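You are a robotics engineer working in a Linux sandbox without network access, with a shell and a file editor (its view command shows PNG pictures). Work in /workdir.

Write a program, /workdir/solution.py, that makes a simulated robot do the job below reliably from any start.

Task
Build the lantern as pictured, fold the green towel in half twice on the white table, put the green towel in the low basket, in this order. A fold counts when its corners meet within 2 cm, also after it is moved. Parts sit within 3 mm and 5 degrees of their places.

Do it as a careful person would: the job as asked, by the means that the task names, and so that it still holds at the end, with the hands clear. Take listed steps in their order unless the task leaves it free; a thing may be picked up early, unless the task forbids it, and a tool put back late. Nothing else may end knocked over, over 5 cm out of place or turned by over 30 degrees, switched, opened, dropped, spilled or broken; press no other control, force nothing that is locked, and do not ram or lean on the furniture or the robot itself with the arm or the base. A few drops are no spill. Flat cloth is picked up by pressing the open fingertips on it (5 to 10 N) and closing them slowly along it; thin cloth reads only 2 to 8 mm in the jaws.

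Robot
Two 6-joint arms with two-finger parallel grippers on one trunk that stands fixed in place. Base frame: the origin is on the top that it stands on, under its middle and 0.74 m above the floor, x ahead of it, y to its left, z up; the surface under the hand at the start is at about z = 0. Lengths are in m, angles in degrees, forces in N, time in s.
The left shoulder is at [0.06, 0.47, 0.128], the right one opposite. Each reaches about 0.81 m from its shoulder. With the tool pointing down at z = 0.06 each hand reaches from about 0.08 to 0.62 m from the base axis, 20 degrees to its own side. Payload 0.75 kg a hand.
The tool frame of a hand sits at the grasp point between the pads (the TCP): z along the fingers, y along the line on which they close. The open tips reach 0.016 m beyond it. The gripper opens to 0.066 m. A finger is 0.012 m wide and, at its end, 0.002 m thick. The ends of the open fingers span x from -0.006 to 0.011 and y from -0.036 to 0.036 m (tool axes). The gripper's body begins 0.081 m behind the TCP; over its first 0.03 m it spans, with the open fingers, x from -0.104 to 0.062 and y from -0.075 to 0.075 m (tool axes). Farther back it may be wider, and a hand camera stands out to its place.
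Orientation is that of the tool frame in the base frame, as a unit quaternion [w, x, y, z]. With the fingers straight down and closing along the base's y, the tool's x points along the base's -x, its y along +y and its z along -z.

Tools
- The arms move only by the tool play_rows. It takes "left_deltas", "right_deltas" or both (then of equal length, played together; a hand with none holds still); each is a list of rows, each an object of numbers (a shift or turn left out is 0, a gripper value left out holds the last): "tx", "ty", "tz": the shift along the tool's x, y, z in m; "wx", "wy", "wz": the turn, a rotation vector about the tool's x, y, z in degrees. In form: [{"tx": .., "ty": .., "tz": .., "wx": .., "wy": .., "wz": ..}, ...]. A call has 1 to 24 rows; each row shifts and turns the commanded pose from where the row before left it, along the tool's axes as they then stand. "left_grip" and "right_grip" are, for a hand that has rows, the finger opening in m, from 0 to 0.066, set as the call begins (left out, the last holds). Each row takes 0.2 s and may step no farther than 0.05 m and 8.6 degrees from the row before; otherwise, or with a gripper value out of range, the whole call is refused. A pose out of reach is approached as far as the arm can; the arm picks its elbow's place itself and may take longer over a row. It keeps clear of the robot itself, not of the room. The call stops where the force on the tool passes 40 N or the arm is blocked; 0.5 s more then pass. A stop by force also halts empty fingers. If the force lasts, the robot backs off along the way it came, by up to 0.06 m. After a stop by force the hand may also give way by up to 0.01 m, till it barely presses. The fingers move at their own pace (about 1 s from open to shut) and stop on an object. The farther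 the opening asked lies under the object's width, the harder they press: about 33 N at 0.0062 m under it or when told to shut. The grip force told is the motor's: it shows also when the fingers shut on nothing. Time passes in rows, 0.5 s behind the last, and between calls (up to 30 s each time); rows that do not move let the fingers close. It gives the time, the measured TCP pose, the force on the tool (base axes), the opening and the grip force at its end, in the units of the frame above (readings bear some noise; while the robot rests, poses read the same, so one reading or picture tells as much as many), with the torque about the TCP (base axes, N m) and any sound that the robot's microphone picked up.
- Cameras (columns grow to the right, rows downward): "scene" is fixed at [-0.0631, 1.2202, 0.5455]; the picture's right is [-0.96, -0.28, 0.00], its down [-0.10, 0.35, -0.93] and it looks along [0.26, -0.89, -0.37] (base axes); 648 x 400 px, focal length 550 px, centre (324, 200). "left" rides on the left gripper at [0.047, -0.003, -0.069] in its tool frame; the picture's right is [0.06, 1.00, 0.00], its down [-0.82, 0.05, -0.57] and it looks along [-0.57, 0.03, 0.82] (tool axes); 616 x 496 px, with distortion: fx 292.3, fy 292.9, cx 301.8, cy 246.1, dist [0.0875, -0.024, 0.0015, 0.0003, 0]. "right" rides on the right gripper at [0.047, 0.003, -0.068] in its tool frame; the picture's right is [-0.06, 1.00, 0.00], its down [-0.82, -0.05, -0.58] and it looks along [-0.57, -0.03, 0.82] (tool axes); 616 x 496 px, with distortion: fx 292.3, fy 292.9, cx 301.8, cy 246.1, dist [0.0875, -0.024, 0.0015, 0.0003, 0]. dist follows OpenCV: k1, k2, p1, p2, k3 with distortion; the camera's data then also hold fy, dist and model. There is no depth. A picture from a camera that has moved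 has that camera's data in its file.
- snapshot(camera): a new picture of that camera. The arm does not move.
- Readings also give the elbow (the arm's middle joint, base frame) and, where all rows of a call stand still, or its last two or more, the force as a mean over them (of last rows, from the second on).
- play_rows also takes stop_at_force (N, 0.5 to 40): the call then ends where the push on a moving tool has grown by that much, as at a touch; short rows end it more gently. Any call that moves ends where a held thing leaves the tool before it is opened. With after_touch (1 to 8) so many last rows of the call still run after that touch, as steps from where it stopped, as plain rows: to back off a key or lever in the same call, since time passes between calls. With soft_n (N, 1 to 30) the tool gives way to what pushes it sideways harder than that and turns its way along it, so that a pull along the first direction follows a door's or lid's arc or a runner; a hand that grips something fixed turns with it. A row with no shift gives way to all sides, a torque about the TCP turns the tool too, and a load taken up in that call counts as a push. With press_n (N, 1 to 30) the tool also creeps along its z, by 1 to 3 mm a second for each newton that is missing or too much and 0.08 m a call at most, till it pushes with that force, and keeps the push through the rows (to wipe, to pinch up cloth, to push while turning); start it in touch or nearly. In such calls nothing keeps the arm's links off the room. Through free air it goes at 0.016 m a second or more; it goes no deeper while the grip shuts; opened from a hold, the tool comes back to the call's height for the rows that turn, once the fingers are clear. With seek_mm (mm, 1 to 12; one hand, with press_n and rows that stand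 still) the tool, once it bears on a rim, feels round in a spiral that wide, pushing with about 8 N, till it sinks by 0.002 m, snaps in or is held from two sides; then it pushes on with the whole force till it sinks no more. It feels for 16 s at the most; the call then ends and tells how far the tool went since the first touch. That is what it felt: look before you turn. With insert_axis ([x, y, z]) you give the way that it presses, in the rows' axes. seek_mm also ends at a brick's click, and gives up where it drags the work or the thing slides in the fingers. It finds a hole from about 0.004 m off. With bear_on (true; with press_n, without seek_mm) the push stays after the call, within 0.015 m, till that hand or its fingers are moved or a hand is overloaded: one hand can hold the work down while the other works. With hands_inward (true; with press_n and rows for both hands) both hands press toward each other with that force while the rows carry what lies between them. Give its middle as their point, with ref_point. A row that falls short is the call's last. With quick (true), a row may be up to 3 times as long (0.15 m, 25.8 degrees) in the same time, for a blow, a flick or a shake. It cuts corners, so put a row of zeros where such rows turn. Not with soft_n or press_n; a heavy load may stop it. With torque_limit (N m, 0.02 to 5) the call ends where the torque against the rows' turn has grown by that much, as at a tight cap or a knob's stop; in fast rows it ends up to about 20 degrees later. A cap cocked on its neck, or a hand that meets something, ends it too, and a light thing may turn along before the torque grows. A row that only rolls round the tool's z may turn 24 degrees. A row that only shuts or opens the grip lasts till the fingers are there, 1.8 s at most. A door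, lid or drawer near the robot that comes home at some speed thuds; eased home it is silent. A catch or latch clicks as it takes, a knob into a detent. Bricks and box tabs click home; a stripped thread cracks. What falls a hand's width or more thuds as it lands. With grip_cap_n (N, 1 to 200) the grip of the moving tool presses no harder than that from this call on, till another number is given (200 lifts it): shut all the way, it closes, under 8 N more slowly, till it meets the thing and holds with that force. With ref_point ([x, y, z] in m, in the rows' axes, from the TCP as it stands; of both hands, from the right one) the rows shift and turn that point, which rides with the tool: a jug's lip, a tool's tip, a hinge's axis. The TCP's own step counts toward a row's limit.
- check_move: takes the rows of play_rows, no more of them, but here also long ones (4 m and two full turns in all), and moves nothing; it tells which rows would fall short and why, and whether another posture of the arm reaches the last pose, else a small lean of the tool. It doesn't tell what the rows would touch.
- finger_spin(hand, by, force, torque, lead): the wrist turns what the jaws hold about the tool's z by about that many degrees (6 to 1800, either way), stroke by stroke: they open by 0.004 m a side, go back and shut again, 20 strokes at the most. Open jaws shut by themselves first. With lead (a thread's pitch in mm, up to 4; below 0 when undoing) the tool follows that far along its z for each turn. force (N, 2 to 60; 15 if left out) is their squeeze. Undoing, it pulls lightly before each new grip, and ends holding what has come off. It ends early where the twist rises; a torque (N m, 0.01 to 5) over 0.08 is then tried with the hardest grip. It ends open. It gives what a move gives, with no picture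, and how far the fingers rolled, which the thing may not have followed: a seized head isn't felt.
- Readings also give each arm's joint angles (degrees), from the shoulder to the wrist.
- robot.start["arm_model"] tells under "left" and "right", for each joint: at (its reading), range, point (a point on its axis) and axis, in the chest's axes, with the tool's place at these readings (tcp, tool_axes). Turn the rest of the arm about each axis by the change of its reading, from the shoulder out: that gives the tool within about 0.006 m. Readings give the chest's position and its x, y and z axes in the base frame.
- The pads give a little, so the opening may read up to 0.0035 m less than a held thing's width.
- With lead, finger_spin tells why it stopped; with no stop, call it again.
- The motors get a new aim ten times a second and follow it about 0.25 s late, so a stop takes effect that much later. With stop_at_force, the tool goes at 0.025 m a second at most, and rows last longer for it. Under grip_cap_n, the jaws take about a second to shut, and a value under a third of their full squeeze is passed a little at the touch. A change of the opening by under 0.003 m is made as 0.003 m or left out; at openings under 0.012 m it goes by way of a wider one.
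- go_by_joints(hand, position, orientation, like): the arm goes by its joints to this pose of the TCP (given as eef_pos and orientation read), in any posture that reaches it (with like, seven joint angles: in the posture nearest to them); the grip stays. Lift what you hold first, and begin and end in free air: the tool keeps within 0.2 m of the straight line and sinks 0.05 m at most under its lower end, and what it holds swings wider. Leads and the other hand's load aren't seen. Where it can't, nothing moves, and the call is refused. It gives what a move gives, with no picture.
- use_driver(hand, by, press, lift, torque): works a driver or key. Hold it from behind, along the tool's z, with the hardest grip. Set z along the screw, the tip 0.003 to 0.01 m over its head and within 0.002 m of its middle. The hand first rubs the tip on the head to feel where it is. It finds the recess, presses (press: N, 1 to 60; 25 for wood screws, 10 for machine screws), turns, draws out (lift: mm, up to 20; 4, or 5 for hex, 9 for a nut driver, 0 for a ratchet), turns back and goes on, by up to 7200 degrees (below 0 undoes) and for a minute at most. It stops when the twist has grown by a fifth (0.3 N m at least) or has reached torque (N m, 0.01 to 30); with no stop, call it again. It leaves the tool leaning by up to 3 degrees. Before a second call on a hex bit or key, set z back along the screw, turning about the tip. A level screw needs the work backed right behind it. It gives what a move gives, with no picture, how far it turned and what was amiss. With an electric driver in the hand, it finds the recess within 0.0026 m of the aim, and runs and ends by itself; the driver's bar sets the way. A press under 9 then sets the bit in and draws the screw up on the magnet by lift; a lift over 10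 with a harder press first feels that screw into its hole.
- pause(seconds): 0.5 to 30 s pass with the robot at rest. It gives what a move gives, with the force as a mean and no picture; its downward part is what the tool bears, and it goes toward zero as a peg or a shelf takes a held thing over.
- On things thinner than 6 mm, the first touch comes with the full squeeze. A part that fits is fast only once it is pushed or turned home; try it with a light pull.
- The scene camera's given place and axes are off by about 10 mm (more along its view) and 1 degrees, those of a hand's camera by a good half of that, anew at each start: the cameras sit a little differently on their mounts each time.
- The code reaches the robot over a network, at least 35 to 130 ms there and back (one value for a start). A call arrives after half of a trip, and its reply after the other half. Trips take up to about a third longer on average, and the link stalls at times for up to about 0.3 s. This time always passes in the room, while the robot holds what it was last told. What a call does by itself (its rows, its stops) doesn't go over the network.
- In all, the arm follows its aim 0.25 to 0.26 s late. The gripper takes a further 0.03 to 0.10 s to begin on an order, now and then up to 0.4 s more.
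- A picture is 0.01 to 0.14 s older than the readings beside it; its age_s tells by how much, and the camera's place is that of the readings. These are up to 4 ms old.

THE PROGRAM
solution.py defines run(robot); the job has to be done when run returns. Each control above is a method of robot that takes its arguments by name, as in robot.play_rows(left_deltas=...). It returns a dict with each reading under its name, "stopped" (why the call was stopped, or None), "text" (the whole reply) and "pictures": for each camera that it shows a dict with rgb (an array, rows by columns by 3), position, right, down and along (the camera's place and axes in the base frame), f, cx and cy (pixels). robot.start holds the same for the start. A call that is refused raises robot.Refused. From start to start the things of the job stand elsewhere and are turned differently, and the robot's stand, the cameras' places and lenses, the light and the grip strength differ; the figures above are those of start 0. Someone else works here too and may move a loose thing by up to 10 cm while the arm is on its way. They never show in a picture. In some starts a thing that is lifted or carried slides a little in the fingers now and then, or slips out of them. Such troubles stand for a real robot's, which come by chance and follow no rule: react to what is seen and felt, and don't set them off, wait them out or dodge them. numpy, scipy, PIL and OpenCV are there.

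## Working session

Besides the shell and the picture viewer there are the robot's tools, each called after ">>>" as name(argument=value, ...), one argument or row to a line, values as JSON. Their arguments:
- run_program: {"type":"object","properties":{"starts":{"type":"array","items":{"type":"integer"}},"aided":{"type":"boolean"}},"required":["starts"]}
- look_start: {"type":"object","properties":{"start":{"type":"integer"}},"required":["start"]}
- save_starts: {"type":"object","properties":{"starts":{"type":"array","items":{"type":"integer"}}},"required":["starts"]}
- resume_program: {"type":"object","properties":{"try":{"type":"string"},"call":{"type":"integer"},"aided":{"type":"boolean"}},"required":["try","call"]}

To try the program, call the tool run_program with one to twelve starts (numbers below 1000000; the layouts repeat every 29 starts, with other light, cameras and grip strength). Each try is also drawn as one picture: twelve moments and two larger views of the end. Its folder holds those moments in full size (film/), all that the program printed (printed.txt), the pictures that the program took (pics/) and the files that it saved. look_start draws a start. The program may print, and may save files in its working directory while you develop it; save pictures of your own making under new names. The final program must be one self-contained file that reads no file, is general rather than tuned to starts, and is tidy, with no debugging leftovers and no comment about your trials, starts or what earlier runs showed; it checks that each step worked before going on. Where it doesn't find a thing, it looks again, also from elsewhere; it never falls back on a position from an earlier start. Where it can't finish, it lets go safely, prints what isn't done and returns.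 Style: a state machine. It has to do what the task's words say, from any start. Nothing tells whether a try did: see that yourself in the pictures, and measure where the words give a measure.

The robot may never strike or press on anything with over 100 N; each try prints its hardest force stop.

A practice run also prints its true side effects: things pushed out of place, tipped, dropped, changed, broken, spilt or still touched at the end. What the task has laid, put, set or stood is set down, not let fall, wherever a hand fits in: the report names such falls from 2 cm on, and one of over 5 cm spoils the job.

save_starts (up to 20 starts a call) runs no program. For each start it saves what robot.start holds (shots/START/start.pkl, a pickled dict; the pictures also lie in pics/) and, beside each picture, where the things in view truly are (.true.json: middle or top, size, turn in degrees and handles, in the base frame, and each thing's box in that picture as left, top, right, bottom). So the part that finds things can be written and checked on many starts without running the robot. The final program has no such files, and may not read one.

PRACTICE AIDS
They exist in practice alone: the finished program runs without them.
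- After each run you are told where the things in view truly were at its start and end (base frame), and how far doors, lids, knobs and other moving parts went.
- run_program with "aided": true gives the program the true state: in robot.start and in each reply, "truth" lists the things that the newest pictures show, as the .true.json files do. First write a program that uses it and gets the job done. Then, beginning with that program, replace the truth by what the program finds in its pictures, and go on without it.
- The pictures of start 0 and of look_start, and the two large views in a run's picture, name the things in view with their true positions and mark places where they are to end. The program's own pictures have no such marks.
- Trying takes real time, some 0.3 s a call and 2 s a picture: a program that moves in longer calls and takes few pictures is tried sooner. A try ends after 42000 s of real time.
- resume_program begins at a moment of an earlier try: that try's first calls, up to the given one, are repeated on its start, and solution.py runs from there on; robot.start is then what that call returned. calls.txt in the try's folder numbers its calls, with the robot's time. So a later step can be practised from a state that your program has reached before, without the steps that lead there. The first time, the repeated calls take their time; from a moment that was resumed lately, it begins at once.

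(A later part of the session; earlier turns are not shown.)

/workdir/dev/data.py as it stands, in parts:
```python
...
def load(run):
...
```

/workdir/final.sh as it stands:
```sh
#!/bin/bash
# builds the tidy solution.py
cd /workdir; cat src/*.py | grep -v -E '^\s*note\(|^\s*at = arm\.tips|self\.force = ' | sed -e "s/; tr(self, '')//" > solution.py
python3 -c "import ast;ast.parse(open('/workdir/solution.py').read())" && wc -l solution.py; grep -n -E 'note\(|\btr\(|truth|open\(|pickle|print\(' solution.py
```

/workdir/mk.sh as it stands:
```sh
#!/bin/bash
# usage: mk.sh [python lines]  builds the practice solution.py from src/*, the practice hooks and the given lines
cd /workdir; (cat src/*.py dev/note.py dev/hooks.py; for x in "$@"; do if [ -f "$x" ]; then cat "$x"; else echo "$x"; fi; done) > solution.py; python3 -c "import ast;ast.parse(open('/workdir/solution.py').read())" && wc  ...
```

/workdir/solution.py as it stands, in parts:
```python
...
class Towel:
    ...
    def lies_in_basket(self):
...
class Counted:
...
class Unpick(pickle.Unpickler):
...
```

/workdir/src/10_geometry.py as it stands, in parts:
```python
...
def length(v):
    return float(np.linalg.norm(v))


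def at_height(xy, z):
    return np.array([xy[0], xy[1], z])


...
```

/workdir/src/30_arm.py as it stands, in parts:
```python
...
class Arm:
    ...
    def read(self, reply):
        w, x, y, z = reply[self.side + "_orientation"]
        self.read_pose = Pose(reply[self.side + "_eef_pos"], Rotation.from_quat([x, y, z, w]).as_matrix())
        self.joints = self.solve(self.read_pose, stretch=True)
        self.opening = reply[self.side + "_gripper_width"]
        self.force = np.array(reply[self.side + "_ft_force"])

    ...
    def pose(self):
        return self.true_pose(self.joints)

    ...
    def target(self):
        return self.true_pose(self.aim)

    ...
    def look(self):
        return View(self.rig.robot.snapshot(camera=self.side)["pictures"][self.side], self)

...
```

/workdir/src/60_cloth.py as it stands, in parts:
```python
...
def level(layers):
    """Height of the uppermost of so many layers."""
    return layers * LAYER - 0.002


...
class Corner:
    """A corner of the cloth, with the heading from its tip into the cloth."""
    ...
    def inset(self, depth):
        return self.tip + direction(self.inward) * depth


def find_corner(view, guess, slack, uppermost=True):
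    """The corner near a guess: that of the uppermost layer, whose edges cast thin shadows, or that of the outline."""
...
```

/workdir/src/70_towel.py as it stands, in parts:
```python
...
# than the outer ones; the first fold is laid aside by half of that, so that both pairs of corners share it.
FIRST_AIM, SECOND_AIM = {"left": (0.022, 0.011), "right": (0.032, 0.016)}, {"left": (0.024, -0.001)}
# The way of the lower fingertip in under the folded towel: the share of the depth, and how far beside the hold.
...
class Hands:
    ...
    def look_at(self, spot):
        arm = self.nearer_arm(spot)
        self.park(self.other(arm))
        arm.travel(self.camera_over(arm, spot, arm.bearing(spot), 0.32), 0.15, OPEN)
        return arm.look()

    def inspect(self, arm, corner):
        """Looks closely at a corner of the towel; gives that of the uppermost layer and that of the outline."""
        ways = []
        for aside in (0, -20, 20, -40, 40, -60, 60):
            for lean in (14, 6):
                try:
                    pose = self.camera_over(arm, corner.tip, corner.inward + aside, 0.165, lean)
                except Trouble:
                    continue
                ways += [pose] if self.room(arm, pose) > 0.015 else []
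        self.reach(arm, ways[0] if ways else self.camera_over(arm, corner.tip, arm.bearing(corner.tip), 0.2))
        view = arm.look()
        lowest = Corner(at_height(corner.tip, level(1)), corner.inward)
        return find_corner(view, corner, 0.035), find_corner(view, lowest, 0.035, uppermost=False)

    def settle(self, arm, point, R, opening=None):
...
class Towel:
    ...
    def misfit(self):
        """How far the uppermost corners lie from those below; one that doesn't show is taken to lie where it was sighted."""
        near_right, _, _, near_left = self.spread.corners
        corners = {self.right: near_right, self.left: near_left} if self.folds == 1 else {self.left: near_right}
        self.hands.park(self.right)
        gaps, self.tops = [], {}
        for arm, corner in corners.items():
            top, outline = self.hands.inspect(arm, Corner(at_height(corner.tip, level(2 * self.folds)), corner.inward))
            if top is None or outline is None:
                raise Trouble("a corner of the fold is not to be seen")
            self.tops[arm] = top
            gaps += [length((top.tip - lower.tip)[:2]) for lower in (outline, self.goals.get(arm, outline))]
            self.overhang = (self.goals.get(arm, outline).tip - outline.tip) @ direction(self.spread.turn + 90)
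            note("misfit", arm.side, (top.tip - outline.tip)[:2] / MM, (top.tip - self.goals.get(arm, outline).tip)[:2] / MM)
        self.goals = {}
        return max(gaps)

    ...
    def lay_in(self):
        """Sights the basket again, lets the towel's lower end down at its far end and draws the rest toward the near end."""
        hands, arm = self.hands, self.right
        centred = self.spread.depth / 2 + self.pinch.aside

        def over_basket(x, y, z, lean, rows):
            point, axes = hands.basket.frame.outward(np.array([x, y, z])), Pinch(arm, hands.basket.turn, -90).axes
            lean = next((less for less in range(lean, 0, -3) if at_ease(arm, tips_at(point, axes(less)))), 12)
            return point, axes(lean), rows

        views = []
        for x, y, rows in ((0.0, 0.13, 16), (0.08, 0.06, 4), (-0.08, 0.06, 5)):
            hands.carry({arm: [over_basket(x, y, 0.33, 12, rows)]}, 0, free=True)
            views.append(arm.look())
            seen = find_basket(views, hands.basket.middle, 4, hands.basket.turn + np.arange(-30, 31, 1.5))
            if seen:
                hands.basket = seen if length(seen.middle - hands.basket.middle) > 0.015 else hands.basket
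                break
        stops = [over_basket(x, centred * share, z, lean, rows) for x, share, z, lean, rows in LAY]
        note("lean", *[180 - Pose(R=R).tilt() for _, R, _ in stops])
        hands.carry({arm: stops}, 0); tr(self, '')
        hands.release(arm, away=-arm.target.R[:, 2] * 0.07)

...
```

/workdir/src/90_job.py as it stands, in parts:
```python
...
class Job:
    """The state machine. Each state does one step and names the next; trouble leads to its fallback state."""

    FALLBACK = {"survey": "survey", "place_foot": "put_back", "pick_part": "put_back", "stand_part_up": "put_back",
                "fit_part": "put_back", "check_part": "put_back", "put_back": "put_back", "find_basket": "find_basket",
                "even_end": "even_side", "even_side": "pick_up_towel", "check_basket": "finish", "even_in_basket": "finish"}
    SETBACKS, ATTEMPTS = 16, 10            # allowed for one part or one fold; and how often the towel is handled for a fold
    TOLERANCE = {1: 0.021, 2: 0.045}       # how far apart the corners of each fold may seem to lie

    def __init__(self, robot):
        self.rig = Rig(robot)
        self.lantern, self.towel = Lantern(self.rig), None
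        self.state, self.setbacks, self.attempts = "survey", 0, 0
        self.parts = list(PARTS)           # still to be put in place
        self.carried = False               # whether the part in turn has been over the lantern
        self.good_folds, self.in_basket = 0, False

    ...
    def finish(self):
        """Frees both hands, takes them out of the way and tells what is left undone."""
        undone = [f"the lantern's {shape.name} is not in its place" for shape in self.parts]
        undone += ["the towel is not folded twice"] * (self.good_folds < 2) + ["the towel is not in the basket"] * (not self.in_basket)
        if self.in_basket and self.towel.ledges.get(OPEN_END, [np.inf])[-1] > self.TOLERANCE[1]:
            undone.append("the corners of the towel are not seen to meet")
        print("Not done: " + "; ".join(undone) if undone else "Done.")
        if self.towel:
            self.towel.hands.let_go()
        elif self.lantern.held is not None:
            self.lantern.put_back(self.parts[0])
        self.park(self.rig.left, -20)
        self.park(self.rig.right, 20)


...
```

```bash
cd /workdir && python3 - <<'E'
p='src/70_towel.py'; s=open(p).read()
def rep(a,b):
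    global s
    assert s.count(a)==1,a
    s=s.replace(a,b)
rep('{"left": (0.022, 0.011), "right": (0.032, 0.016)}','{"left": (0.019, 0.01), "right": (0.032, 0.015)}')
rep('''    def inspect(self, arm, corner):
        """Looks closely at a corner of the towel; gives that of the uppermost layer and that of the outline."""
''','''    def inspect(self, arm, corner):
        """A close view of a corner of the towel."""
''')
rep('''        view = arm.look()
        lowest = Corner(at_height(corner.tip, level(1)), corner.inward)
        return find_corner(view, corner, 0.035), find_corner(view, lowest, 0.035, uppermost=False)
''','''        return arm.look()
''')
rep('''            top, outline = self.hands.inspect(arm, Corner(at_height(corner.tip, level(2 * self.folds)), corner.inward))
''','''            highest, lowest = (Corner(at_height(corner.tip, level(layers)), corner.inward) for layers in (2 * self.folds, 1))
            view = self.hands.inspect(arm, highest)
            fallen_short = self.folds == 1 and find_corner(view, Corner(highest.inset(0.1), corner.inward), 0.07)
            top, outline = fallen_short or find_corner(view, highest, 0.035), find_corner(view, lowest, 0.035, uppermost=False)
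''')
rep('''            if seen:
                hands.basket = seen if length(seen.middle - hands.basket.middle) > 0.015 else hands.basket
                break
''','''            if seen and length(seen.middle - hands.basket.middle) < 0.015:
                break
        else:
            hands.basket = seen or hands.basket
''')
open(p,'w').write(s)
p='src/90_job.py'; s=open(p).read()
rep('TOLERANCE = {1: 0.021, 2: 0.045}       # how far apart the corners of each fold may seem to lie\n',
    'TOLERANCE = {1: 0.023, 2: 0.045}       # how far apart the corners of a fresh fold may seem to lie\n    MEETING = 0.02                         # and how far in the end\n')
rep('[-1] > self.TOLERANCE[1]','[-1] > self.MEETING')
open(p,'w').write(s)
E
grep -n "def travel" -A32 src/30_arm.py
```

```text
184:    def travel(self, pose, height, grip=None):
185-        """Goes to a pose with the fingertips at least this high on the way."""
186-        above = self.above(pose, height)
187-        path = self.rise(height)
188-        path += self.swing(above, start=path[-1] if path else None)
189-        if above.p[2] > pose.p[2]:
190-            path += self.line(pose, step=0.025, start=above)
191-        return self.play(path, grip)
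192-
193-    def ease_down(self, pose, drop):
194-        """Rows that come straight down onto a pose; each joint ends from the same side every time."""
195-        top, start = pose.shifted(UP * drop), self.target
196-        path = self.line(start.shifted(UP * max(0.0, top.p[2] - start.p[2])), top, step=0.008)
197-        side = np.where(self.needs(pose) - path[-1] < -0.02, -1, 1)
198-        return path + [path[-1] - side * [0.3, 0, 0, 0.5, 0, 0], path[-1], path[-1]] + self.line(pose, step=0.002, start=top)
199-
200-    def look(self):
201-        return View(self.rig.robot.snapshot(camera=self.side)["pictures"][self.side], self)
202-
203-    def get_to_know_camera(self, views):
204-        self.mount = find_mount(views, self.mount)
205-        self.tint = np.median([view.white / view.white[1] for view in views], axis=0)
206-
207-    def viewpoint(self, place, spot, twist=0.0):
208-        """The hand at `place` with `spot` in the part of the picture that the fingers leave free."""
209-        sight = spot - place - UP * 0.06
210-        lean = np.degrees(np.arctan2(length(sight[:2]) + 0.04, -sight[2])) - 24
211-        return Pose(place, turned(unit(sight) * twist) @ hand_axes(heading(sight), lean))
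212-
213-
214-class Rig:
215-    """Both arms and the calls that move them."""
216-
```

```bash
cd /workdir && sed -n 128,183p src/30_arm.py; grep -n "cannot reach" src/*.py; tail -5 runs/177_start336/calls.txt | cut -c1-250
```

```text
        self.aim = joints
        start, goal = self.command, self.chain(joints + self.lead - np.eye(6)[1] * SHOULDER_SAG * (reach - 0.24))
        whole = start.inverse() * goal
        count = int(max(length(whole.p) / 0.049, length(turn_of(whole.R)) / 8.5)) + 1
        rows = []
        for i in range(count):
            pose = start.toward(goal, (i + 1) / count)
            step = self.command.inverse() * pose
            shift, turn = step.p.round(4), turn_of(step.R).round(2)       # as finely as the robot takes them
            rows.append(dict(zip(STILL, map(float, np.r_[shift, turn]))))
            self.command = self.command * Pose(shift, turned(turn))
        return rows

    def restart(self):
        """After a stop the robot's command starts afresh from where the hand is."""
        self.command, self.aim, self.lead, self.trust = self.read_pose, self.joints, np.zeros(6), 1.0

    def follow_press(self):
        """A call with a set push moves the command along the fingers, to somewhat beyond the touch."""
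        along = self.read_pose.R[:, 2]
        self.command = self.command.shifted(along * ((self.read_pose.p - self.chain(self.aim).p) @ along + 0.01))
        self.aim, self.trust = self.joints, 1.0

    def learn(self):
        """A hand that has come to rest off its aim in free air tells where the command really is."""
        aim = self.chain(self.aim)
        self.command = aim.toward(self.read_pose, self.trust) * aim.inverse() * self.command
        self.trust = max(0.5, self.trust * 0.7)

    def play(self, path, grip=None, **options):
        return self.rig.play({self: path}, {self: grip}, **options)

    def go(self, pose, grip=None):
        return self.play(self.swing(pose), grip)

    def move(self, *poses, step=0.02, **options):
        return self.play(self.line(*poses, step=step), **options)

    def hold_still(self, rows, grip=None, **options):
        return self.play([None] * rows, grip, free=False, **options)

    def above(self, pose, height):
        """The pose with the fingertips raised to this height, drawn in where the reach ends."""
        lifted = pose.shifted(UP * max(0.0, height - pose.outward(TIPS)[2]))
        for inward in np.arange(0, 0.2, 0.01) if lifted.p[2] > pose.p[2] else []:
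            drawn_in = lifted.shifted(-direction(self.bearing(pose.p)) * inward)
            if self.reaches(drawn_in) and self.needs(drawn_in)[2] > 32:
                return drawn_in
        return pose

    def rise(self, height):
        """Rows that bring the fingertips up to this height."""
        start = self.target
        top = self.above(start, height)
        return self.line(top, step=0.03) if top.p[2] > start.p[2] + 0.005 else []

src/30_arm.py:96:            raise Trouble(f"the {self.side} hand cannot reach {pose.p.round(3)}")
src/70_towel.py:35:    raise Trouble(f"the {arm.side} hand cannot reach {tips.round(3)}")
577 921.4 s play_rows
578 921.5 s snapshot
579 922.6 s play_rows
580 927.4 s play_rows
581 928.6 s play_rows
```

```bash
cd /workdir && sed -n 78,122p src/30_arm.py; cat > /tmp/b.py <<'E'
import sys,traceback; sys.path.insert(0,'/workdir'); import os; os.chdir('/tmp')
import solution as S, pickle, numpy as np
class R: start=pickle.load(open('/workdir/shots/0/start.pkl','rb')); Refused=KeyError
u=S.Unpick(open('/workdir/runs/177_start336/ck578.pkl','rb')); u.robot=S.Counted(R,0); job=u.load()
a=job.rig.right; print(a.aim,a.target.p*1e3)
try: job.towel.lies_in_basket()
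except Exception: print(traceback.format_exc()[-900:])
E
python3 /tmp/b.py
```

```text
    @property
    def pose(self):
        return self.true_pose(self.joints)

    @property
    def tips(self):
        return self.pose.outward(TIPS)

    @property
    def target(self):
        return self.true_pose(self.aim)

    def bearing(self, point):
        return heading(np.asarray(point)[:2] - self.shoulder[:2])

    def needs(self, pose):
        joints = self.joints_for(pose)
        if joints is None:
            raise Trouble(f"the {self.side} hand cannot reach {pose.p.round(3)}")
        return joints

    def swing(self, pose, start=None):
        """Joint angles, row by row, of an arc about the shoulder to this pose."""
        start, goal = self.aim if start is None else start, self.needs(pose)
        first, last = (self.chain(np.r_[0, q[1:]]).p - self.shoulder for q in (start, goal))
        travel = length(last - first) + np.radians(abs(goal[0] - start[0])) * max(first[0], last[0])
        turn = np.abs(goal - start)
        spin = abs(goal[0] - start[0] - goal[5] + start[5]) + turn[3] + abs((goal - start)[[1, 2, 4]].sum())
        count = int(max(travel / 0.04, spin / 7.5, turn.max() / 12)) + 1
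        path = []
        for share in np.linspace(0, 1, count + 1)[1:-1]:
            joints = start + (goal - start) * share
            place = self.shoulder + about_z(joints[0]) @ (first + (last - first) * share)
            path.append(self.solve(Pose(place, self.chain(joints).R), stretch=True))
        return path + [goal]

    def line(self, *poses, step=0.02, start=None):
        """Joint angles, row by row, of straight lines through these poses."""
        start, path = start or self.target, []
        for pose in poses:
            count = int(max(length(pose.p - start.p) / step, length(turn_of(start.R.T @ pose.R)) / 7.5)) + 1
            path += [self.needs(start.toward(pose, (i + 1) / count)) for i in range(count)]
            start = pose
        return path
Traceback (most recent call last):
  File "/tmp/b.py", line 2, in <module>
    import solution as S, pickle, numpy as np
  File "/workdir/solution.py", line 2351, in <module>
    resume_from({336:('176_start336',392)})
    ~~~~~~~~~~~^^^^^^^^^^^^^^^^^^^^^^^^^^^^
  File "/workdir/solution.py", line 2346, in resume_from
    RESUME=table[START]
           ~~~~~^^^^^^^
KeyError: -1
```

```bash
cd /workdir && ./mk.sh BAIL=13 MEND=True && python3 /tmp/b.py; grep -n "def joints_for" -A14 src/30_arm.py;  grep -n "def reaches" -A3 src/30_arm.py
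```

```text
2353 solution.py
[ 37.1 -43.6 152.9 -25.9  49.  149. ] [ 254.2 -407.7  112.5]
~~~~~~~~~~~~~^^^^^^^^^^^^^^^^^^^^^^^^^^^^^^^^^^^^^^^^^^^^^^
  File "/workdir/solution.py", line 1653, in look_at
    arm.travel(self.camera_over(arm, spot, arm.bearing(spot), 0.32), 0.15, OPEN)
    ~~~~~~~~~~^^^^^^^^^^^^^^^^^^^^^^^^^^^^^^^^^^^^^^^^^^^^^^^^^^^^^^^^^^^^^^^^^^
  File "/workdir/solution.py", line 456, in travel
    path = self.rise(height)
  File "/workdir/solution.py", line 451, in rise
    return self.line(top, step=0.03) if top.p[2] > start.p[2] + 0.005 else []
           ~~~~~~~~~^^^^^^^^^^^^^^^^
  File "/workdir/solution.py", line 388, in line
    path += [self.needs(start.toward(pose, (i + 1) / count)) for i in range(count)]
             ~~~~~~~~~~^^^^^^^^^^^^^^^^^^^^^^^^^^^^^^^^^^^^^
  File "/workdir/solution.py", line 365, in needs
    raise Trouble(f"the {self.side} hand cannot reach {pose.p.round(3)}")
solution.Trouble: the right hand cannot reach [ 0.2 -0.4  0.1]

65:    def joints_for(self, pose, margin=0.0):
66-        """The readings at which the hand truly has this pose; None where it cannot."""
67-        joints = self.solve(pose * Pose.of(self.errors[6:]).inverse())
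68-        if joints is None:
69-            return None
70-        joints = joints - self.errors[:6]
71-        elbow = self.shoulder + about_z(joints[0]) @ about_y(joints[1]) @ UPPER_ARM
72-        free = (JOINT_LIMITS[0] + margin < joints).all() and (joints < JOINT_LIMITS[1] - margin).all() and elbow[1] > ELBOW_LIMIT
73-        return joints if free else None
74-
75-    def reaches(self, *poses):
76-        return all(self.joints_for(pose) is not None for pose in poses)
77-
78-    @property
79-    def pose(self):
75:    def reaches(self, *poses):
76-        return all(self.joints_for(pose) is not None for pose in poses)
77-
78-    @property
```

```bash
cd /workdir && python3 - <<'E'
p='src/30_arm.py'; s=open(p).read()
s=s.replace('raised to this height, drawn in where the reach ends','raised to this height, drawn in or out where the reach ends')
a='for inward in np.arange(0, 0.2, 0.01) if lifted.p[2] > pose.p[2] else []:'
assert a in s
s=s.replace(a,'for inward in sorted(np.arange(-0.06, 0.2, 0.01), key=abs) if lifted.p[2] > pose.p[2] else []:')
open(p,'w').write(s)
E
./mk.sh BAIL=13 MEND=True && python3 /tmp/b.py | tail -4; ./final.sh; python3 dev/unused.py; rm -rf runs/15[6-9]*/* runs/16[0-4]*/* runs/16[89]*/* runs/17[0-4]*/*
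```

```text
2353 solution.py
  File "/workdir/solution.py", line 2306, in __getattr__
    f=getattr(s.r,k)
AttributeError: type object 'R' has no attribute 'play_rows'

2255 solution.py
2096:            print(f"{self.state}: {trouble}")
2201:            print("check_fold: the corners do not meet")
2243:        print("Not done: " + "; ".join(undone) if undone else "Done.")
unused def run
undefined {'least_squares', 'Rotation', 'cv2', 'np'}
long []
blank runs []
```

>>> run_program(
  starts=[347,348,349,350,351,353,354,355,356,357,358,359],
)

```text
start 347: the program ran to its end; ended at 786 s after 461 calls; force stops 0; side effects: none; picture: runs/178_start347/film.png
truly, at the start (base frame, m): lantern foot middle [0.198, 0.094, 0.015], turned -130.0 degrees; lantern cup middle [0.166, 0.304, 0.007], turned 25.0 degrees; lantern tealight middle [0.39, 0.308, 0.009], turned 101.0 degrees; lantern glass middle [0.399, 0.39, 0.035], turned -9.0 degrees; lantern band middle [0.545, 0.275, 0.008], turned -8.0 degrees; lantern crown middle [0.272, 0.411, 0.013], turned 103.0 degrees; green towel middle [0.371, -0.112, 0.004], its own corners [[0.237, -0.346, 0.003], [0.378, -0.221, 0.008], [0.489, 0.13, 0.003], [0.402, -0.053, 0.008]], 81% lying open; white table top [0.35, -0.1, 0.0], turned -90.0 degrees; low basket top [0.389, -0.456, 0.004], turned -88.0 degrees; leaflet middle [0.65, -0.079, 0.133], turned -91.0 degrees; low basket middle [0.389, -0.456, 0.034], turned -88.0 degrees; laundry powder box middle [0.7, 0.25, 0.118], turned -90.0 degrees
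truly, at the end (base frame, m): lantern foot middle [0.469, 0.482, 0.015], turned -150.0 degrees; lantern glass middle [0.469, 0.483, 0.059], turned -89.0 degrees; lantern band middle [0.468, 0.483, 0.032], turned -52.0 degrees; lantern crown middle [0.468, 0.484, 0.1], turned 16.0 degrees; green towel middle [0.375, -0.447, 0.016], its own corners [[0.266, -0.403, 0.007], [0.255, -0.4, 0.012], [0.249, -0.394, 0.017], [0.259, -0.386, 0.024]], 27% lying open; white table top [0.35, -0.1, 0.0], turned -90.0 degrees; low basket top [0.389, -0.456, 0.004], turned -88.0 degrees; low basket middle [0.389, -0.456, 0.034], turned -88.0 degrees; parts bin middle [0.395, -0.66, 0.063], turned -90.0 degrees; lid middle [0.7, -0.45, 0.249], turned -90.0 degrees; parts bin middle [0.65, 0.46, 0.063], turned -90.0 degrees; fabric softener middle [0.7, -0.45, 0.132], turned -90.0 degrees
truly, parts that move: washing machine start button slides from 0 (shut) to 2 (open) mm: -0 at the start, -0 to -0 on the way, -0 at the end
fit_part: stopped in row 11 (left hand): the held thing left the tool
check_part: the crown does not sit in its place
pick_part: the crown has been moved
Done.

start 348: the program ran to its end; ended at 810 s after 466 calls; force stops 0; side effects: none; picture: runs/178_start348/film.png
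truly, at the start (base frame, m): lantern foot middle [0.202, 0.163, 0.015], turned 112.0 degrees; lantern cup middle [0.057, 0.283, 0.007], turned -40.0 degrees; lantern tealight middle [0.357, 0.383, 0.009], turned 27.0 degrees; lantern glass middle [0.532, 0.204, 0.035], turned 68.0 degrees; lantern band middle [0.513, 0.323, 0.008], turned -103.0 degrees; lantern crown middle [0.386, 0.216, 0.013], turned -1.0 degrees; green towel middle [0.397, -0.118, 0.004], its own corners [[0.274, -0.356, 0.003], [0.409, -0.228, 0.008], [0.504, 0.128, 0.003], [0.426, -0.059, 0.008]], 81% lying open; white table top [0.35, -0.1, 0.0], turned -90.0 degrees; low basket top [0.383, -0.454, 0.004], turned -89.0 degrees; leaflet middle [0.645, -0.074, 0.133], turned -91.0 degrees; low basket middle [0.383, -0.454, 0.034], turned -89.0 degrees; laundry powder box middle [0.7, 0.25, 0.118], turned -90.0 degrees
truly, at the end (base frame, m): lantern foot middle [0.435, 0.454, 0.015], turned 132.0 degrees; lantern glass middle [0.436, 0.455, 0.059], turned 0.0 degrees; lantern band middle [0.436, 0.454, 0.032], turned -49.0 degrees; lantern crown middle [0.435, 0.454, 0.1], turned -11.0 degrees; green towel middle [0.374, -0.443, 0.017], its own corners [[0.262, -0.386, 0.007], [0.255, -0.391, 0.01], [0.259, -0.384, 0.018], [0.26, -0.379, 0.024]], 27% lying open; white table top [0.35, -0.1, 0.0], turned -90.0 degrees; low basket top [0.383, -0.454, 0.004], turned -89.0 degrees; low basket middle [0.383, -0.454, 0.034], turned -89.0 degrees; parts bin middle [0.395, -0.66, 0.063], turned -90.0 degrees; lid middle [0.7, -0.45, 0.249], turned -90.0 degrees; washing machine start button middle [0.214, 0.745, 0.021], slid to -0.0 (shut 0.0, open 0.002); parts bin middle [0.654, 0.461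, 0.063], turned -90.0 degrees; fabric softener middle [0.7, -0.45, 0.132], turned -90.0 degrees
truly, parts that move: washing machine start button slides from 0 (shut) to 2 (open) mm: -0 at the start, -0 to -0 on the way, -0 at the end
pick_part: the cup has been moved
pick_part: a finger has come down on the glass
fit_part: stopped in row 1 (left hand): the held thing left the tool
check_part: the glass does not sit in its place
pick_part: the glass has been moved
Done.

start 349: the program ran to its end; ended at 708 s after 413 calls; force stops 0; side effects: none; picture: runs/178_start349/film.png
truly, at the start (base frame, m): lantern foot middle [0.278, 0.164, 0.015], turned -119.0 degrees; lantern cup middle [0.156, 0.237, 0.007], turned 17.0 degrees; lantern tealight middle [0.168, 0.358, 0.009], turned 9.0 degrees; lantern glass middle [0.491, 0.194, 0.035], turned 159.0 degrees; lantern band middle [0.36, 0.308, 0.008], turned 86.0 degrees; lantern crown middle [0.021, 0.215, 0.013], turned 52.0 degrees; green towel middle [0.391, -0.103, 0.004], its own corners [[0.257, -0.337, 0.003], [0.398, -0.212, 0.008], [0.509, 0.139, 0.003], [0.422, -0.044, 0.008]], 81% lying open; white table top [0.35, -0.1, 0.0], turned -90.0 degrees; leaflet middle [0.645, -0.083, 0.133], turned -91.0 degrees; low basket middle [0.365, -0.463, 0.034], turned -88.0 degrees; laundry powder box middle [0.7, 0.25, 0.118], turned -90.0 degrees
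truly, at the end (base frame, m): lantern foot middle [0.332, 0.43, 0.015], turned -67.0 degrees; lantern glass middle [0.333, 0.43, 0.059], turned 162.0 degrees; lantern band middle [0.333, 0.43, 0.032], turned 101.0 degrees; lantern crown middle [0.333, 0.43, 0.1], turned 142.0 degrees; green towel middle [0.361, -0.453, 0.017], its own corners [[0.25, -0.395, 0.007], [0.244, -0.391, 0.012], [0.25, -0.39, 0.02], [0.251, -0.39, 0.026]], 26% lying open; white table top [0.35, -0.1, 0.0], turned -90.0 degrees; low basket top [0.365, -0.463, 0.004], turned -88.0 degrees; low basket middle [0.365, -0.463, 0.034], turned -88.0 degrees; parts bin middle [0.395, -0.66, 0.063], turned -90.0 degrees; parts bin middle [0.65, 0.46, 0.063], turned -90.0 degrees; washing machine start button middle [0.214, 0.745, 0.021], slid to -0.0 (shut 0.0, open 0.002); fabric softener middle [0.7, -0.45, 0.132], turned -90.0 degrees
truly, parts that move: washing machine start button slides from 0 (shut) to 2 (open) mm: -0 at the start, -0 to -0 on the way, -0 at the end
fit_part: stopped in row 9 (left hand): the held thing left the tool
check_part: the tealight does not sit in its place
pick_part: the tealight has been moved
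Done.

start 350: the program ran to its end; ended at 658 s after 419 calls; force stops 0; side effects: none; picture: runs/178_start350/film.png
truly, at the start (base frame, m): lantern foot middle [0.176, 0.269, 0.015], turned -8.0 degrees; lantern cup middle [0.418, 0.377, 0.007], turned -84.0 degrees; lantern tealight middle [0.264, 0.118, 0.009], turned -103.0 degrees; lantern glass middle [0.32, 0.317, 0.035], turned 168.0 degrees; lantern band middle [0.5, 0.286, 0.008], turned 100.0 degrees; lantern crown middle [0.318, 0.463, 0.013], turned -140.0 degrees; green towel middle [0.327, -0.092, 0.004], its own corners [[0.229, -0.343, 0.003], [0.35, -0.199, 0.008], [0.408, 0.164, 0.003], [0.349, -0.029, 0.008]], 81% lying open; white table top [0.35, -0.1, 0.0], turned -90.0 degrees; leaflet middle [0.626, -0.094, 0.133], turned -92.0 degrees; laundry powder box middle [0.7, 0.25, 0.118], turned -90.0 degrees; low basket middle [0.388, -0.462, 0.034], turned -91.0 degrees
truly, at the end (base frame, m): lantern foot middle [0.458, 0.482, 0.015], turned -37.0 degrees; lantern glass middle [0.459, 0.483, 0.059], turned 98.0 degrees; lantern band middle [0.46, 0.483, 0.032], turned 28.0 degrees; lantern crown middle [0.459, 0.484, 0.1], turned 150.0 degrees; green towel middle [0.248, -0.007, 0.012], its own corners [[0.274, -0.255, 0.003], [0.284, -0.064, 0.008], [0.361, 0.086, 0.003], [0.163, 0.044, 0.064]], 54% lying open; white table top [0.35, -0.1, 0.0], turned -90.0 degrees; low basket top [0.388, -0.462, 0.004], turned -91.0 degrees; low basket middle [0.388, -0.462, 0.034], turned -91.0 degrees; parts bin middle [0.395, -0.66, 0.063], turned -90.0 degrees; lid middle [0.7, -0.45, 0.249], turned -90.0 degrees; parts bin middle [0.65, 0.461, 0.063], turned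 -90.0 degrees; fabric softener middle [0.7, -0.45, 0.132], turned -90.0 degrees
truly, parts that move: washing machine start button slides from 0 (shut) to 2 (open) mm: -0 at the start, -0 to -0 on the way, -0 at the end
check_part: the tealight does not sit in its place
check_part: the tealight does not sit in its place
pick_part: the glass has been moved
check_fold: a corner of the fold is not to be seen
check_fold: a corner of the fold is not to be seen
check_fold: a corner of the fold is not to be seen
check_fold: a corner of the fold is not to be seen
check_fold: a corner of the fold is not to be seen
check_fold: a corner of the fold is not to be seen
check_fold: a corner of the fold is not to be seen
check_fold: a corner of the fold is not to be seen
check_fold: a corner of the fold is not to be seen
check_fold: a corner of the fold is not to be seen
check_fold: a corner of the fold is not to be seen
check_fold: a corner of the fold is not to be seen
check_fold: a corner of the fold is not to be seen
check_fold: a corner of the fold is not to be seen
check_fold: a corner of the fold is not to be seen
check_fold: a corner of the fold is not to be seen
check_fold: a corner of the fold is not to be seen
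Not done: the towel is not folded twice; the towel is not in the basket

start 351: the program ran to its end; ended at 697 s after 419 calls; force stops 0; side effects: none; picture: runs/178_start351/film.png
truly, at the start (base frame, m): lantern foot middle [0.16, 0.188, 0.015], turned -140.0 degrees; lantern cup middle [0.196, 0.399, 0.007], turned -122.0 degrees; lantern tealight middle [0.301, 0.423, 0.009], turned 57.0 degrees; lantern glass middle [0.573, 0.171, 0.035], turned -159.0 degrees; lantern band middle [0.435, 0.295, 0.008], turned 22.0 degrees; lantern crown middle [0.373, 0.164, 0.013], turned -96.0 degrees; green towel middle [0.371, -0.112, 0.004], its own corners [[0.238, -0.346, 0.003], [0.378, -0.221, 0.008], [0.489, 0.13, 0.003], [0.402, -0.053, 0.008]], 81% lying open; white table top [0.35, -0.1, 0.0], turned -90.0 degrees; low basket top [0.398, -0.463, 0.004], turned -91.0 degrees; leaflet middle [0.647, -0.104, 0.133], turned -94.0 degrees; low basket middle [0.398, -0.463, 0.034], turned -91.0 degrees; laundry powder box middle [0.7, 0.25, 0.118], turned -90.0 degrees
truly, at the end (base frame, m): lantern foot middle [0.407, 0.418, 0.015], turned -70.0 degrees; lantern glass middle [0.408, 0.418, 0.059], turned -132.0 degrees; lantern band middle [0.407, 0.418, 0.032], turned 36.0 degrees; lantern crown middle [0.407, 0.418, 0.1], turned -53.0 degrees; green towel middle [0.394, -0.452, 0.017], its own corners [[0.284, -0.383, 0.007], [0.28, -0.388, 0.01], [0.286, -0.383, 0.019], [0.288, -0.38, 0.024]], 27% lying open; white table top [0.35, -0.1, 0.0], turned -90.0 degrees; low basket top [0.398, -0.463, 0.004], turned -91.0 degrees; low basket middle [0.398, -0.463, 0.034], turned -91.0 degrees; parts bin middle [0.395, -0.66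, 0.063], turned -90.0 degrees; lid middle [0.7, -0.45, 0.249], turned -90.0 degrees; parts bin middle [0.65, 0.46, 0.063], turned -90.0 degrees; washing machine start button middle [0.213, 0.745, 0.021], slid to -0.0 (shut 0.0, open 0.002); fabric softener middle [0.7, -0.45, 0.132], turned -90.0 degrees
truly, parts that move: washing machine start button slides from 0 (shut) to 2 (open) mm: -0 at the start, -0 to -0 on the way, -0 at the end
pick_part: a finger has come down on the glass
pick_part: the fingers have missed the band
fit_part: stopped in row 1 (left hand): the held thing left the tool
check_part: the crown does not sit in its place
Done.

start 353: the program ran to its end; ended at 845 s after 514 calls; force stops 0; side effects: none; picture: runs/178_start353/film.png
truly, at the start (base frame, m): lantern foot middle [0.223, 0.239, 0.015], turned 168.0 degrees; lantern cup middle [0.195, 0.448, 0.007], turned 112.0 degrees; lantern tealight middle [0.483, 0.372, 0.009], turned -81.0 degrees; lantern glass middle [0.462, 0.284, 0.035], turned 114.0 degrees; lantern band middle [0.557, 0.319, 0.008], turned -179.0 degrees; lantern crown middle [0.346, 0.543, 0.013], turned 6.0 degrees; green towel middle [0.371, -0.012, 0.004], its own corners [[0.238, -0.246, 0.003], [0.378, -0.121, 0.008], [0.489, 0.23, 0.003], [0.402, 0.047, 0.008]], 81% lying open; white table top [0.35, 0.0, 0.0], turned -90.0 degrees; low basket top [0.384, -0.358, 0.004], turned -89.0 degrees; leaflet middle [0.64, -0.022, 0.133], turned -95.0 degrees; washing machine start button middle [0.213, 0.845, 0.021], slid to -0.0 (shut 0.0, open 0.002); low basket middle [0.384, -0.358, 0.034], turned -89.0 degrees; washing machine power button middle [0.213, 0.95, 0.021],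 slid to -0.0 (shut 0.0, open 0.002)
truly, at the end (base frame, m): lantern foot middle [0.464, 0.571, 0.015], turned 128.0 degrees; lantern glass middle [0.463, 0.571, 0.059], turned 43.0 degrees; lantern band middle [0.463, 0.572, 0.032], turned 61.0 degrees; lantern crown middle [0.464, 0.571, 0.1], turned -64.0 degrees; green towel middle [0.343, -0.342, 0.017], its own corners [[0.229, -0.288, 0.007], [0.219, -0.295, 0.01], [0.229, -0.284, 0.018], [0.228, -0.279, 0.024]], 26% lying open; white table top [0.35, 0.0, 0.0], turned -90.0 degrees; low basket top [0.376, -0.357, 0.004], turned -88.0 degrees; low basket middle [0.376, -0.357, 0.034], turned -88.0 degrees; parts bin middle [0.395, -0.56, 0.063], turned -90.0 degrees; lid middle [0.7, -0.35, 0.249], turned -90.0 degrees; fabric softener middle [0.7, -0.35, 0.132], turned -90.0 degrees; laundry powder box middle [0.7, 0.35, 0.118], turned -90.0 degrees
truly, parts that move: washing machine start button slides from 0 (shut) to 2 (open) mm: -0 at the start, -0 to -0 on the way, -0 at the end; washing machine power button slides from 0 (shut) to 2 (open) mm: -0 at the start, -0 to -0 on the way, -0 at the end
fit_part: stopped in row 5 (left hand): the held thing left the tool
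check_part: the cup does not sit in its place
pick_part: the cup has been moved
pick_part: the tealight has been moved
Done.

start 354: the program ran to its end; ended at 705 s after 419 calls; force stops 0; side effects: none; picture: runs/178_start354/film.png
truly, at the start (base frame, m): lantern foot middle [0.349, 0.245, 0.015], turned 161.0 degrees; lantern cup middle [0.264, 0.349, 0.007], turned 180.0 degrees; lantern tealight middle [0.23, 0.44, 0.009], turned -58.0 degrees; lantern glass middle [0.45, 0.496, 0.035], turned 28.0 degrees; lantern band middle [0.503, 0.371, 0.008], turned 5.0 degrees; lantern crown middle [0.37, 0.379, 0.013], turned -78.0 degrees; green towel middle [0.371, -0.062, 0.004], its own corners [[0.237, -0.296, 0.003], [0.378, -0.171, 0.008], [0.489, 0.18, 0.003], [0.402, -0.003, 0.008]], 81% lying open; white table top [0.35, -0.05, 0.0], turned -90.0 degrees; leaflet middle [0.635, -0.053, 0.133], turned -92.0 degrees; laundry powder box middle [0.7, 0.3, 0.118], turned -90.0 degrees
truly, at the end (base frame, m): lantern foot middle [0.328, 0.49, 0.015], turned -159.0 degrees; lantern glass middle [0.328, 0.49, 0.059], turned 87.0 degrees; lantern band middle [0.329, 0.49, 0.032], turned 104.0 degrees; lantern crown middle [0.328, 0.491, 0.1], turned -47.0 degrees; green towel middle [0.31, 0.03, 0.01], its own corners [[0.298, -0.221, 0.003], [0.337, -0.034, 0.008], [0.435, 0.102, 0.003], [0.252, 0.103, 0.035]], 60% lying open; white table top [0.35, -0.05, 0.0], turned -90.0 degrees; low basket top [0.432, -0.413, 0.004], turned -90.0 degrees; low basket middle [0.432, -0.413, 0.034], turned -90.0 degrees; parts bin middle [0.395, -0.61, 0.063], turned -90.0 degrees; lid middle [0.7, -0.4, 0.249], turned -90.0 degrees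; fabric softener middle [0.7, -0.4, 0.132], turned -90.0 degrees; parts bin middle [0.65, 0.51, 0.063], turned -90.0 degrees; laundry powder box middle [0.7, 0.3, 0.118], turned -90.0 degrees
truly, parts that move: washing machine start button slides from 0 (shut) to 2 (open) mm: -0 at the start, -0 to -0 on the way, -0 at the end
check_fold: a corner of the fold is not to be seen
check_fold: a corner of the fold is not to be seen
check_fold: a corner of the fold is not to be seen
check_fold: a corner of the fold is not to be seen
check_fold: a corner of the fold is not to be seen
check_fold: a corner of the fold is not to be seen
check_fold: a corner of the fold is not to be seen
check_fold: a corner of the fold is not to be seen
check_fold: a corner of the fold is not to be seen
check_fold: a corner of the fold is not to be seen
check_fold: a corner of the fold is not to be seen
check_fold: a corner of the fold is not to be seen
check_fold: a corner of the fold is not to be seen
check_fold: a corner of the fold is not to be seen
check_fold: a corner of the fold is not to be seen
check_fold: a corner of the fold is not to be seen
check_fold: a corner of the fold is not to be seen
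Not done: the towel is not folded twice; the towel is not in the basket

start 355: the program ran to its end; ended at 780 s after 463 calls; force stops 0; side effects: none; picture: runs/178_start355/film.png
truly, at the start (base frame, m): lantern foot middle [0.139, 0.131, 0.015], turned 148.0 degrees; lantern cup middle [0.267, 0.408, 0.007], turned -86.0 degrees; lantern tealight middle [0.35, 0.235, 0.009], turned -60.0 degrees; lantern glass middle [0.539, 0.197, 0.035], turned 154.0 degrees; lantern band middle [0.445, 0.315, 0.008], turned 156.0 degrees; lantern crown middle [0.174, 0.343, 0.013], turned 86.0 degrees; green towel middle [0.371, -0.112, 0.004], its own corners [[0.237, -0.346, 0.003], [0.378, -0.221, 0.008], [0.489, 0.13, 0.003], [0.402, -0.053, 0.008]], 81% lying open; white table top [0.35, -0.1, 0.0], turned -90.0 degrees; low basket top [0.407, -0.45, 0.004], turned -89.0 degrees; leaflet middle [0.653, -0.1, 0.133], turned -87.0 degrees; low basket middle [0.407, -0.45, 0.034], turned -89.0 degrees; lid middle [0.7, -0.45, 0.249], turned -90.0 degrees; fabric softener middle [0.7, -0.45, 0.132], turned -90.0 degrees; laundry powder box middle [0.7, 0.25, 0.118], turned -90.0 degrees
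truly, at the end (base frame, m): lantern foot middle [0.378, 0.42, 0.015], turned -142.0 degrees; lantern glass middle [0.378, 0.42, 0.059], turned 175.0 degrees; lantern band middle [0.378, 0.421, 0.032], turned 171.0 degrees; lantern crown middle [0.378, 0.42, 0.1], turned 126.0 degrees; green towel middle [0.39, -0.443, 0.017], its own corners [[0.292, -0.377, 0.007], [0.279, -0.38, 0.01], [0.27, -0.38, 0.014], [0.282, -0.372, 0.022]], 27% lying open; white table top [0.35, -0.1, 0.0], turned -90.0 degrees; low basket top [0.407, -0.45, 0.004], turned -89.0 degrees; low basket middle [0.407, -0.45, 0.034], turned -89.0 degrees; parts bin middle [0.395, -0.66, 0.063], turned -90.0 degrees; lid middle [0.7, -0.45, 0.249], turned -90.0 degrees; parts bin middle [0.65, 0.46, 0.063], turned -90.0 degrees; fabric softener middle [0.7, -0.45, 0.132], turned -90.0 degrees
truly, parts that move: washing machine start button slides from 0 (shut) to 2 (open) mm: -0 at the start, -0 to -0 on the way, -0 at the end
pick_part: the glass has been moved
pick_part: the fingers have missed the band
Done.

start 356: the program ran to its end; ended at 769 s after 449 calls; force stops 0; side effects: none; picture: runs/178_start356/film.png
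truly, at the start (base frame, m): lantern foot middle [0.117, 0.14, 0.015], turned 4.0 degrees; lantern cup middle [0.349, 0.216, 0.007], turned -60.0 degrees; lantern tealight middle [0.499, 0.31, 0.009], turned -14.0 degrees; lantern glass middle [0.501, 0.219, 0.035], turned 113.0 degrees; lantern band middle [0.291, 0.386, 0.008], turned 102.0 degrees; lantern crown middle [0.021, 0.237, 0.013], turned -83.0 degrees; green towel middle [0.343, -0.126, 0.004], its own corners [[0.21, -0.36, 0.003], [0.351, -0.235, 0.008], [0.461, 0.116, 0.003], [0.374, -0.067, 0.008]], 81% lying open; white table top [0.35, -0.1, 0.0], turned -90.0 degrees; low basket top [0.459, -0.453, 0.004], turned -87.0 degrees; leaflet middle [0.638, -0.085, 0.133], turned -92.0 degrees; laundry powder box middle [0.7, 0.25, 0.118], turned -90.0 degrees; low basket middle [0.459, -0.453, 0.034], turned -87.0 degrees
truly, at the end (base frame, m): lantern foot middle [0.405, 0.435, 0.015], turned 75.0 degrees; lantern glass middle [0.405, 0.436, 0.059], turned 133.0 degrees; lantern band middle [0.406, 0.436, 0.032], turned 109.0 degrees; lantern crown middle [0.405, 0.437, 0.1], turned 7.0 degrees; green towel middle [0.444, -0.45, 0.016], its own corners [[0.327, -0.395, 0.007], [0.32, -0.396, 0.012], [0.324, -0.403, 0.02], [0.332, -0.401, 0.028]], 27% lying open; low basket top [0.459, -0.453, 0.004], turned -87.0 degrees; low basket middle [0.459, -0.453, 0.034], turned -87.0 degrees; parts bin middle [0.395, -0.66, 0.063], turned -90.0 degrees; parts bin middle [0.65, 0.46, 0.063], turned -90.0 degrees; fabric softener middle [0.7, -0.45, 0.132], turned -90.0 degrees
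truly, parts that move: washing machine start button slides from 0 (shut) to 2 (open) mm: -0 at the start, -0 to -0 on the way, -0 at the end
pick_part: the fingers have missed the band
pick_part: the fingers have missed the band
pick_part: the fingers have missed the band
pick_part: the fingers have missed the band
Done.

start 357: the program ran to its end; ended at 677 s after 399 calls; force stops 0; side effects: none; picture: runs/178_start357/film.png
truly, at the start (base frame, m): lantern foot middle [0.141, 0.184, 0.015], turned -78.0 degrees; lantern cup middle [0.386, 0.445, 0.007], turned -2.0 degrees; lantern tealight middle [0.081, 0.289, 0.009], turned 32.0 degrees; lantern glass middle [0.552, 0.216, 0.035], turned -13.0 degrees; lantern band middle [0.272, 0.33, 0.008], turned -167.0 degrees; lantern crown middle [0.343, 0.22, 0.013], turned 152.0 degrees; green towel middle [0.371, -0.112, 0.004], its own corners [[0.238, -0.346, 0.003], [0.378, -0.221, 0.008], [0.489, 0.13, 0.003], [0.402, -0.053, 0.008]], 81% lying open; white table top [0.35, -0.1, 0.0], turned -90.0 degrees; low basket top [0.389, -0.456, 0.004], turned -91.0 degrees; leaflet middle [0.656, -0.124, 0.133], turned -90.0 degrees; laundry powder box middle [0.7, 0.25, 0.118], turned -90.0 degrees; low basket middle [0.389, -0.456, 0.034], turned -91.0 degrees; parts bin middle [0.65, 0.46, 0.063], turned -90.0 degrees
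truly, at the end (base frame, m): lantern foot middle [0.275, 0.453, 0.015], turned -4.0 degrees; lantern glass middle [0.276, 0.453, 0.059], turned 17.0 degrees; lantern band middle [0.275, 0.453, 0.032], turned -121.0 degrees; lantern crown middle [0.276, 0.452, 0.1], turned -177.0 degrees; green towel middle [0.392, -0.448, 0.016], its own corners [[0.287, -0.379, 0.007], [0.284, -0.375, 0.014], [0.283, -0.372, 0.02], [0.295, -0.37, 0.024]], 27% lying open; white table top [0.35, -0.1, 0.0], turned -90.0 degrees; low basket top [0.389, -0.456, 0.004], turned -91.0 degrees; low basket middle [0.389, -0.456, 0.034], turned -91.0 degrees; parts bin middle [0.395, -0.66, 0.063], turned -90.0 degrees; fabric softener middle [0.7, -0.45, 0.132], turned -90.0 degrees; parts bin middle [0.65, 0.46, 0.063], turned -90.0 degrees
truly, parts that move: washing machine start button slides from 0 (shut) to 2 (open) mm: -0 at the start, -0 to -0 on the way, -0 at the end
place_foot: stopped in row 5 (left hand): the held thing left the tool
place_foot: the foot has been moved
Done.

start 358: the program ran to its end; ended at 811 s after 488 calls; force stops 0; side effects: none; picture: runs/178_start358/film.png
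truly, at the start (base frame, m): lantern foot middle [0.25, 0.448, 0.015], turned -96.0 degrees; lantern cup middle [0.178, 0.316, 0.007], turned -46.0 degrees; lantern tealight middle [0.347, 0.595, 0.009], turned -167.0 degrees; lantern glass middle [0.366, 0.498, 0.035], turned 93.0 degrees; lantern band middle [0.582, 0.506, 0.008], turned 28.0 degrees; lantern crown middle [0.403, 0.371, 0.013], turned 5.0 degrees; green towel middle [0.371, 0.088, 0.004], its own corners [[0.238, -0.146, 0.003], [0.378, -0.021, 0.008], [0.489, 0.33, 0.003], [0.402, 0.147, 0.008]], 81% lying open; white table top [0.35, 0.1, 0.0], turned -90.0 degrees; low basket top [0.367, -0.256, 0.004], turned -89.0 degrees; low basket middle [0.367, -0.256, 0.034], turned -89.0 degrees; leaflet middle [0.631, 0.076, 0.133], turned -93.0 degrees
truly, at the end (base frame, m): lantern foot middle [0.227, 0.633, 0.015], turned -45.0 degrees; lantern glass middle [0.227, 0.634, 0.059], turned 173.0 degrees; lantern band middle [0.227, 0.634, 0.032], turned -137.0 degrees; lantern crown middle [0.226, 0.634, 0.1], turned 74.0 degrees; green towel middle [0.352, -0.251, 0.016], its own corners [[0.246, -0.172, 0.007], [0.238, -0.177, 0.011], [0.24, -0.19, 0.018], [0.252, -0.18, 0.025]], 27% lying open; white table top [0.35, 0.1, 0.0], turned -90.0 degrees; low basket top [0.367, -0.256, 0.004], turned -89.0 degrees; parts bin middle [0.395, -0.46, 0.063], turned -90.0 degrees; low basket middle [0.367, -0.256, 0.034], turned -89.0 degrees; parts bin middle [0.65, -0.46, 0.063], turned -90.0 degrees; lid middle [0.7, -0.25, 0.249], turned -90.0 degrees; laundry powder box middle [0.7, 0.45, 0.118], turned -90.0 degrees
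truly, parts that move: washing machine start button slides from 0 (shut) to 2 (open) mm: -0 at the start, -0 to -0 on the way, -0 at the end; washing machine power button slides from 0 (shut) to 2 (open) mm: -0 at the start, -0 to -0 on the way, -0 at the end
check_part: the tealight does not sit in its place
pick_part: the band has been moved
pick_part: stopped in row 4 (left hand): the held thing left the tool
Done.

start 359: the program ran to its end; ended at 638 s after 391 calls; force stops 0; side effects: none; picture: runs/178_start359/film.png
truly, at the start (base frame, m): lantern foot middle [0.187, 0.151, 0.015], turned 120.0 degrees; lantern cup middle [0.524, 0.125, 0.007], turned -84.0 degrees; lantern tealight middle [0.304, 0.174, 0.009], turned 174.0 degrees; lantern glass middle [0.411, 0.269, 0.035], turned -107.0 degrees; lantern band middle [0.347, 0.455, 0.008], turned 5.0 degrees; lantern crown middle [0.53, 0.238, 0.013], turned -146.0 degrees; green towel middle [0.371, -0.112, 0.004], its own corners [[0.237, -0.346, 0.003], [0.378, -0.221, 0.008], [0.489, 0.13, 0.003], [0.402, -0.053, 0.008]], 81% lying open; white table top [0.35, -0.1, 0.0], turned -90.0 degrees; low basket top [0.377, -0.463, 0.004], turned -90.0 degrees; leaflet middle [0.661, -0.132, 0.133], turned -91.0 degrees; low basket middle [0.377, -0.463, 0.034], turned -90.0 degrees; laundry powder box middle [0.7, 0.25, 0.118], turned -90.0 degrees
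truly, at the end (base frame, m): lantern foot middle [0.24, 0.389, 0.015], turned 160.0 degrees; lantern glass middle [0.241, 0.389, 0.059], turned -98.0 degrees; lantern band middle [0.241, 0.389, 0.032], turned -14.0 degrees; lantern crown middle [0.242, 0.39, 0.1], turned -116.0 degrees; green towel middle [0.366, -0.451, 0.016], its own corners [[0.254, -0.395, 0.007], [0.252, -0.394, 0.013], [0.244, -0.401, 0.018], [0.254, -0.391, 0.024]], 26% lying open; white table top [0.35, -0.1, 0.0], turned -90.0 degrees; low basket top [0.377, -0.463, 0.004], turned -90.0 degrees; low basket middle [0.377, -0.463, 0.034], turned -90.0 degrees; parts bin middle [0.395, -0.66, 0.063], turned -90.0 degrees; parts bin middle [0.65, 0.46, 0.063], turned -90.0 degrees; fabric softener middle [0.7, -0.45, 0.132], turned -90.0 degrees
truly, parts that move: washing machine start button slides from 0 (shut) to 2 (open) mm: -0 at the start, -0 to -0 on the way, -0 at the end
Done.
```

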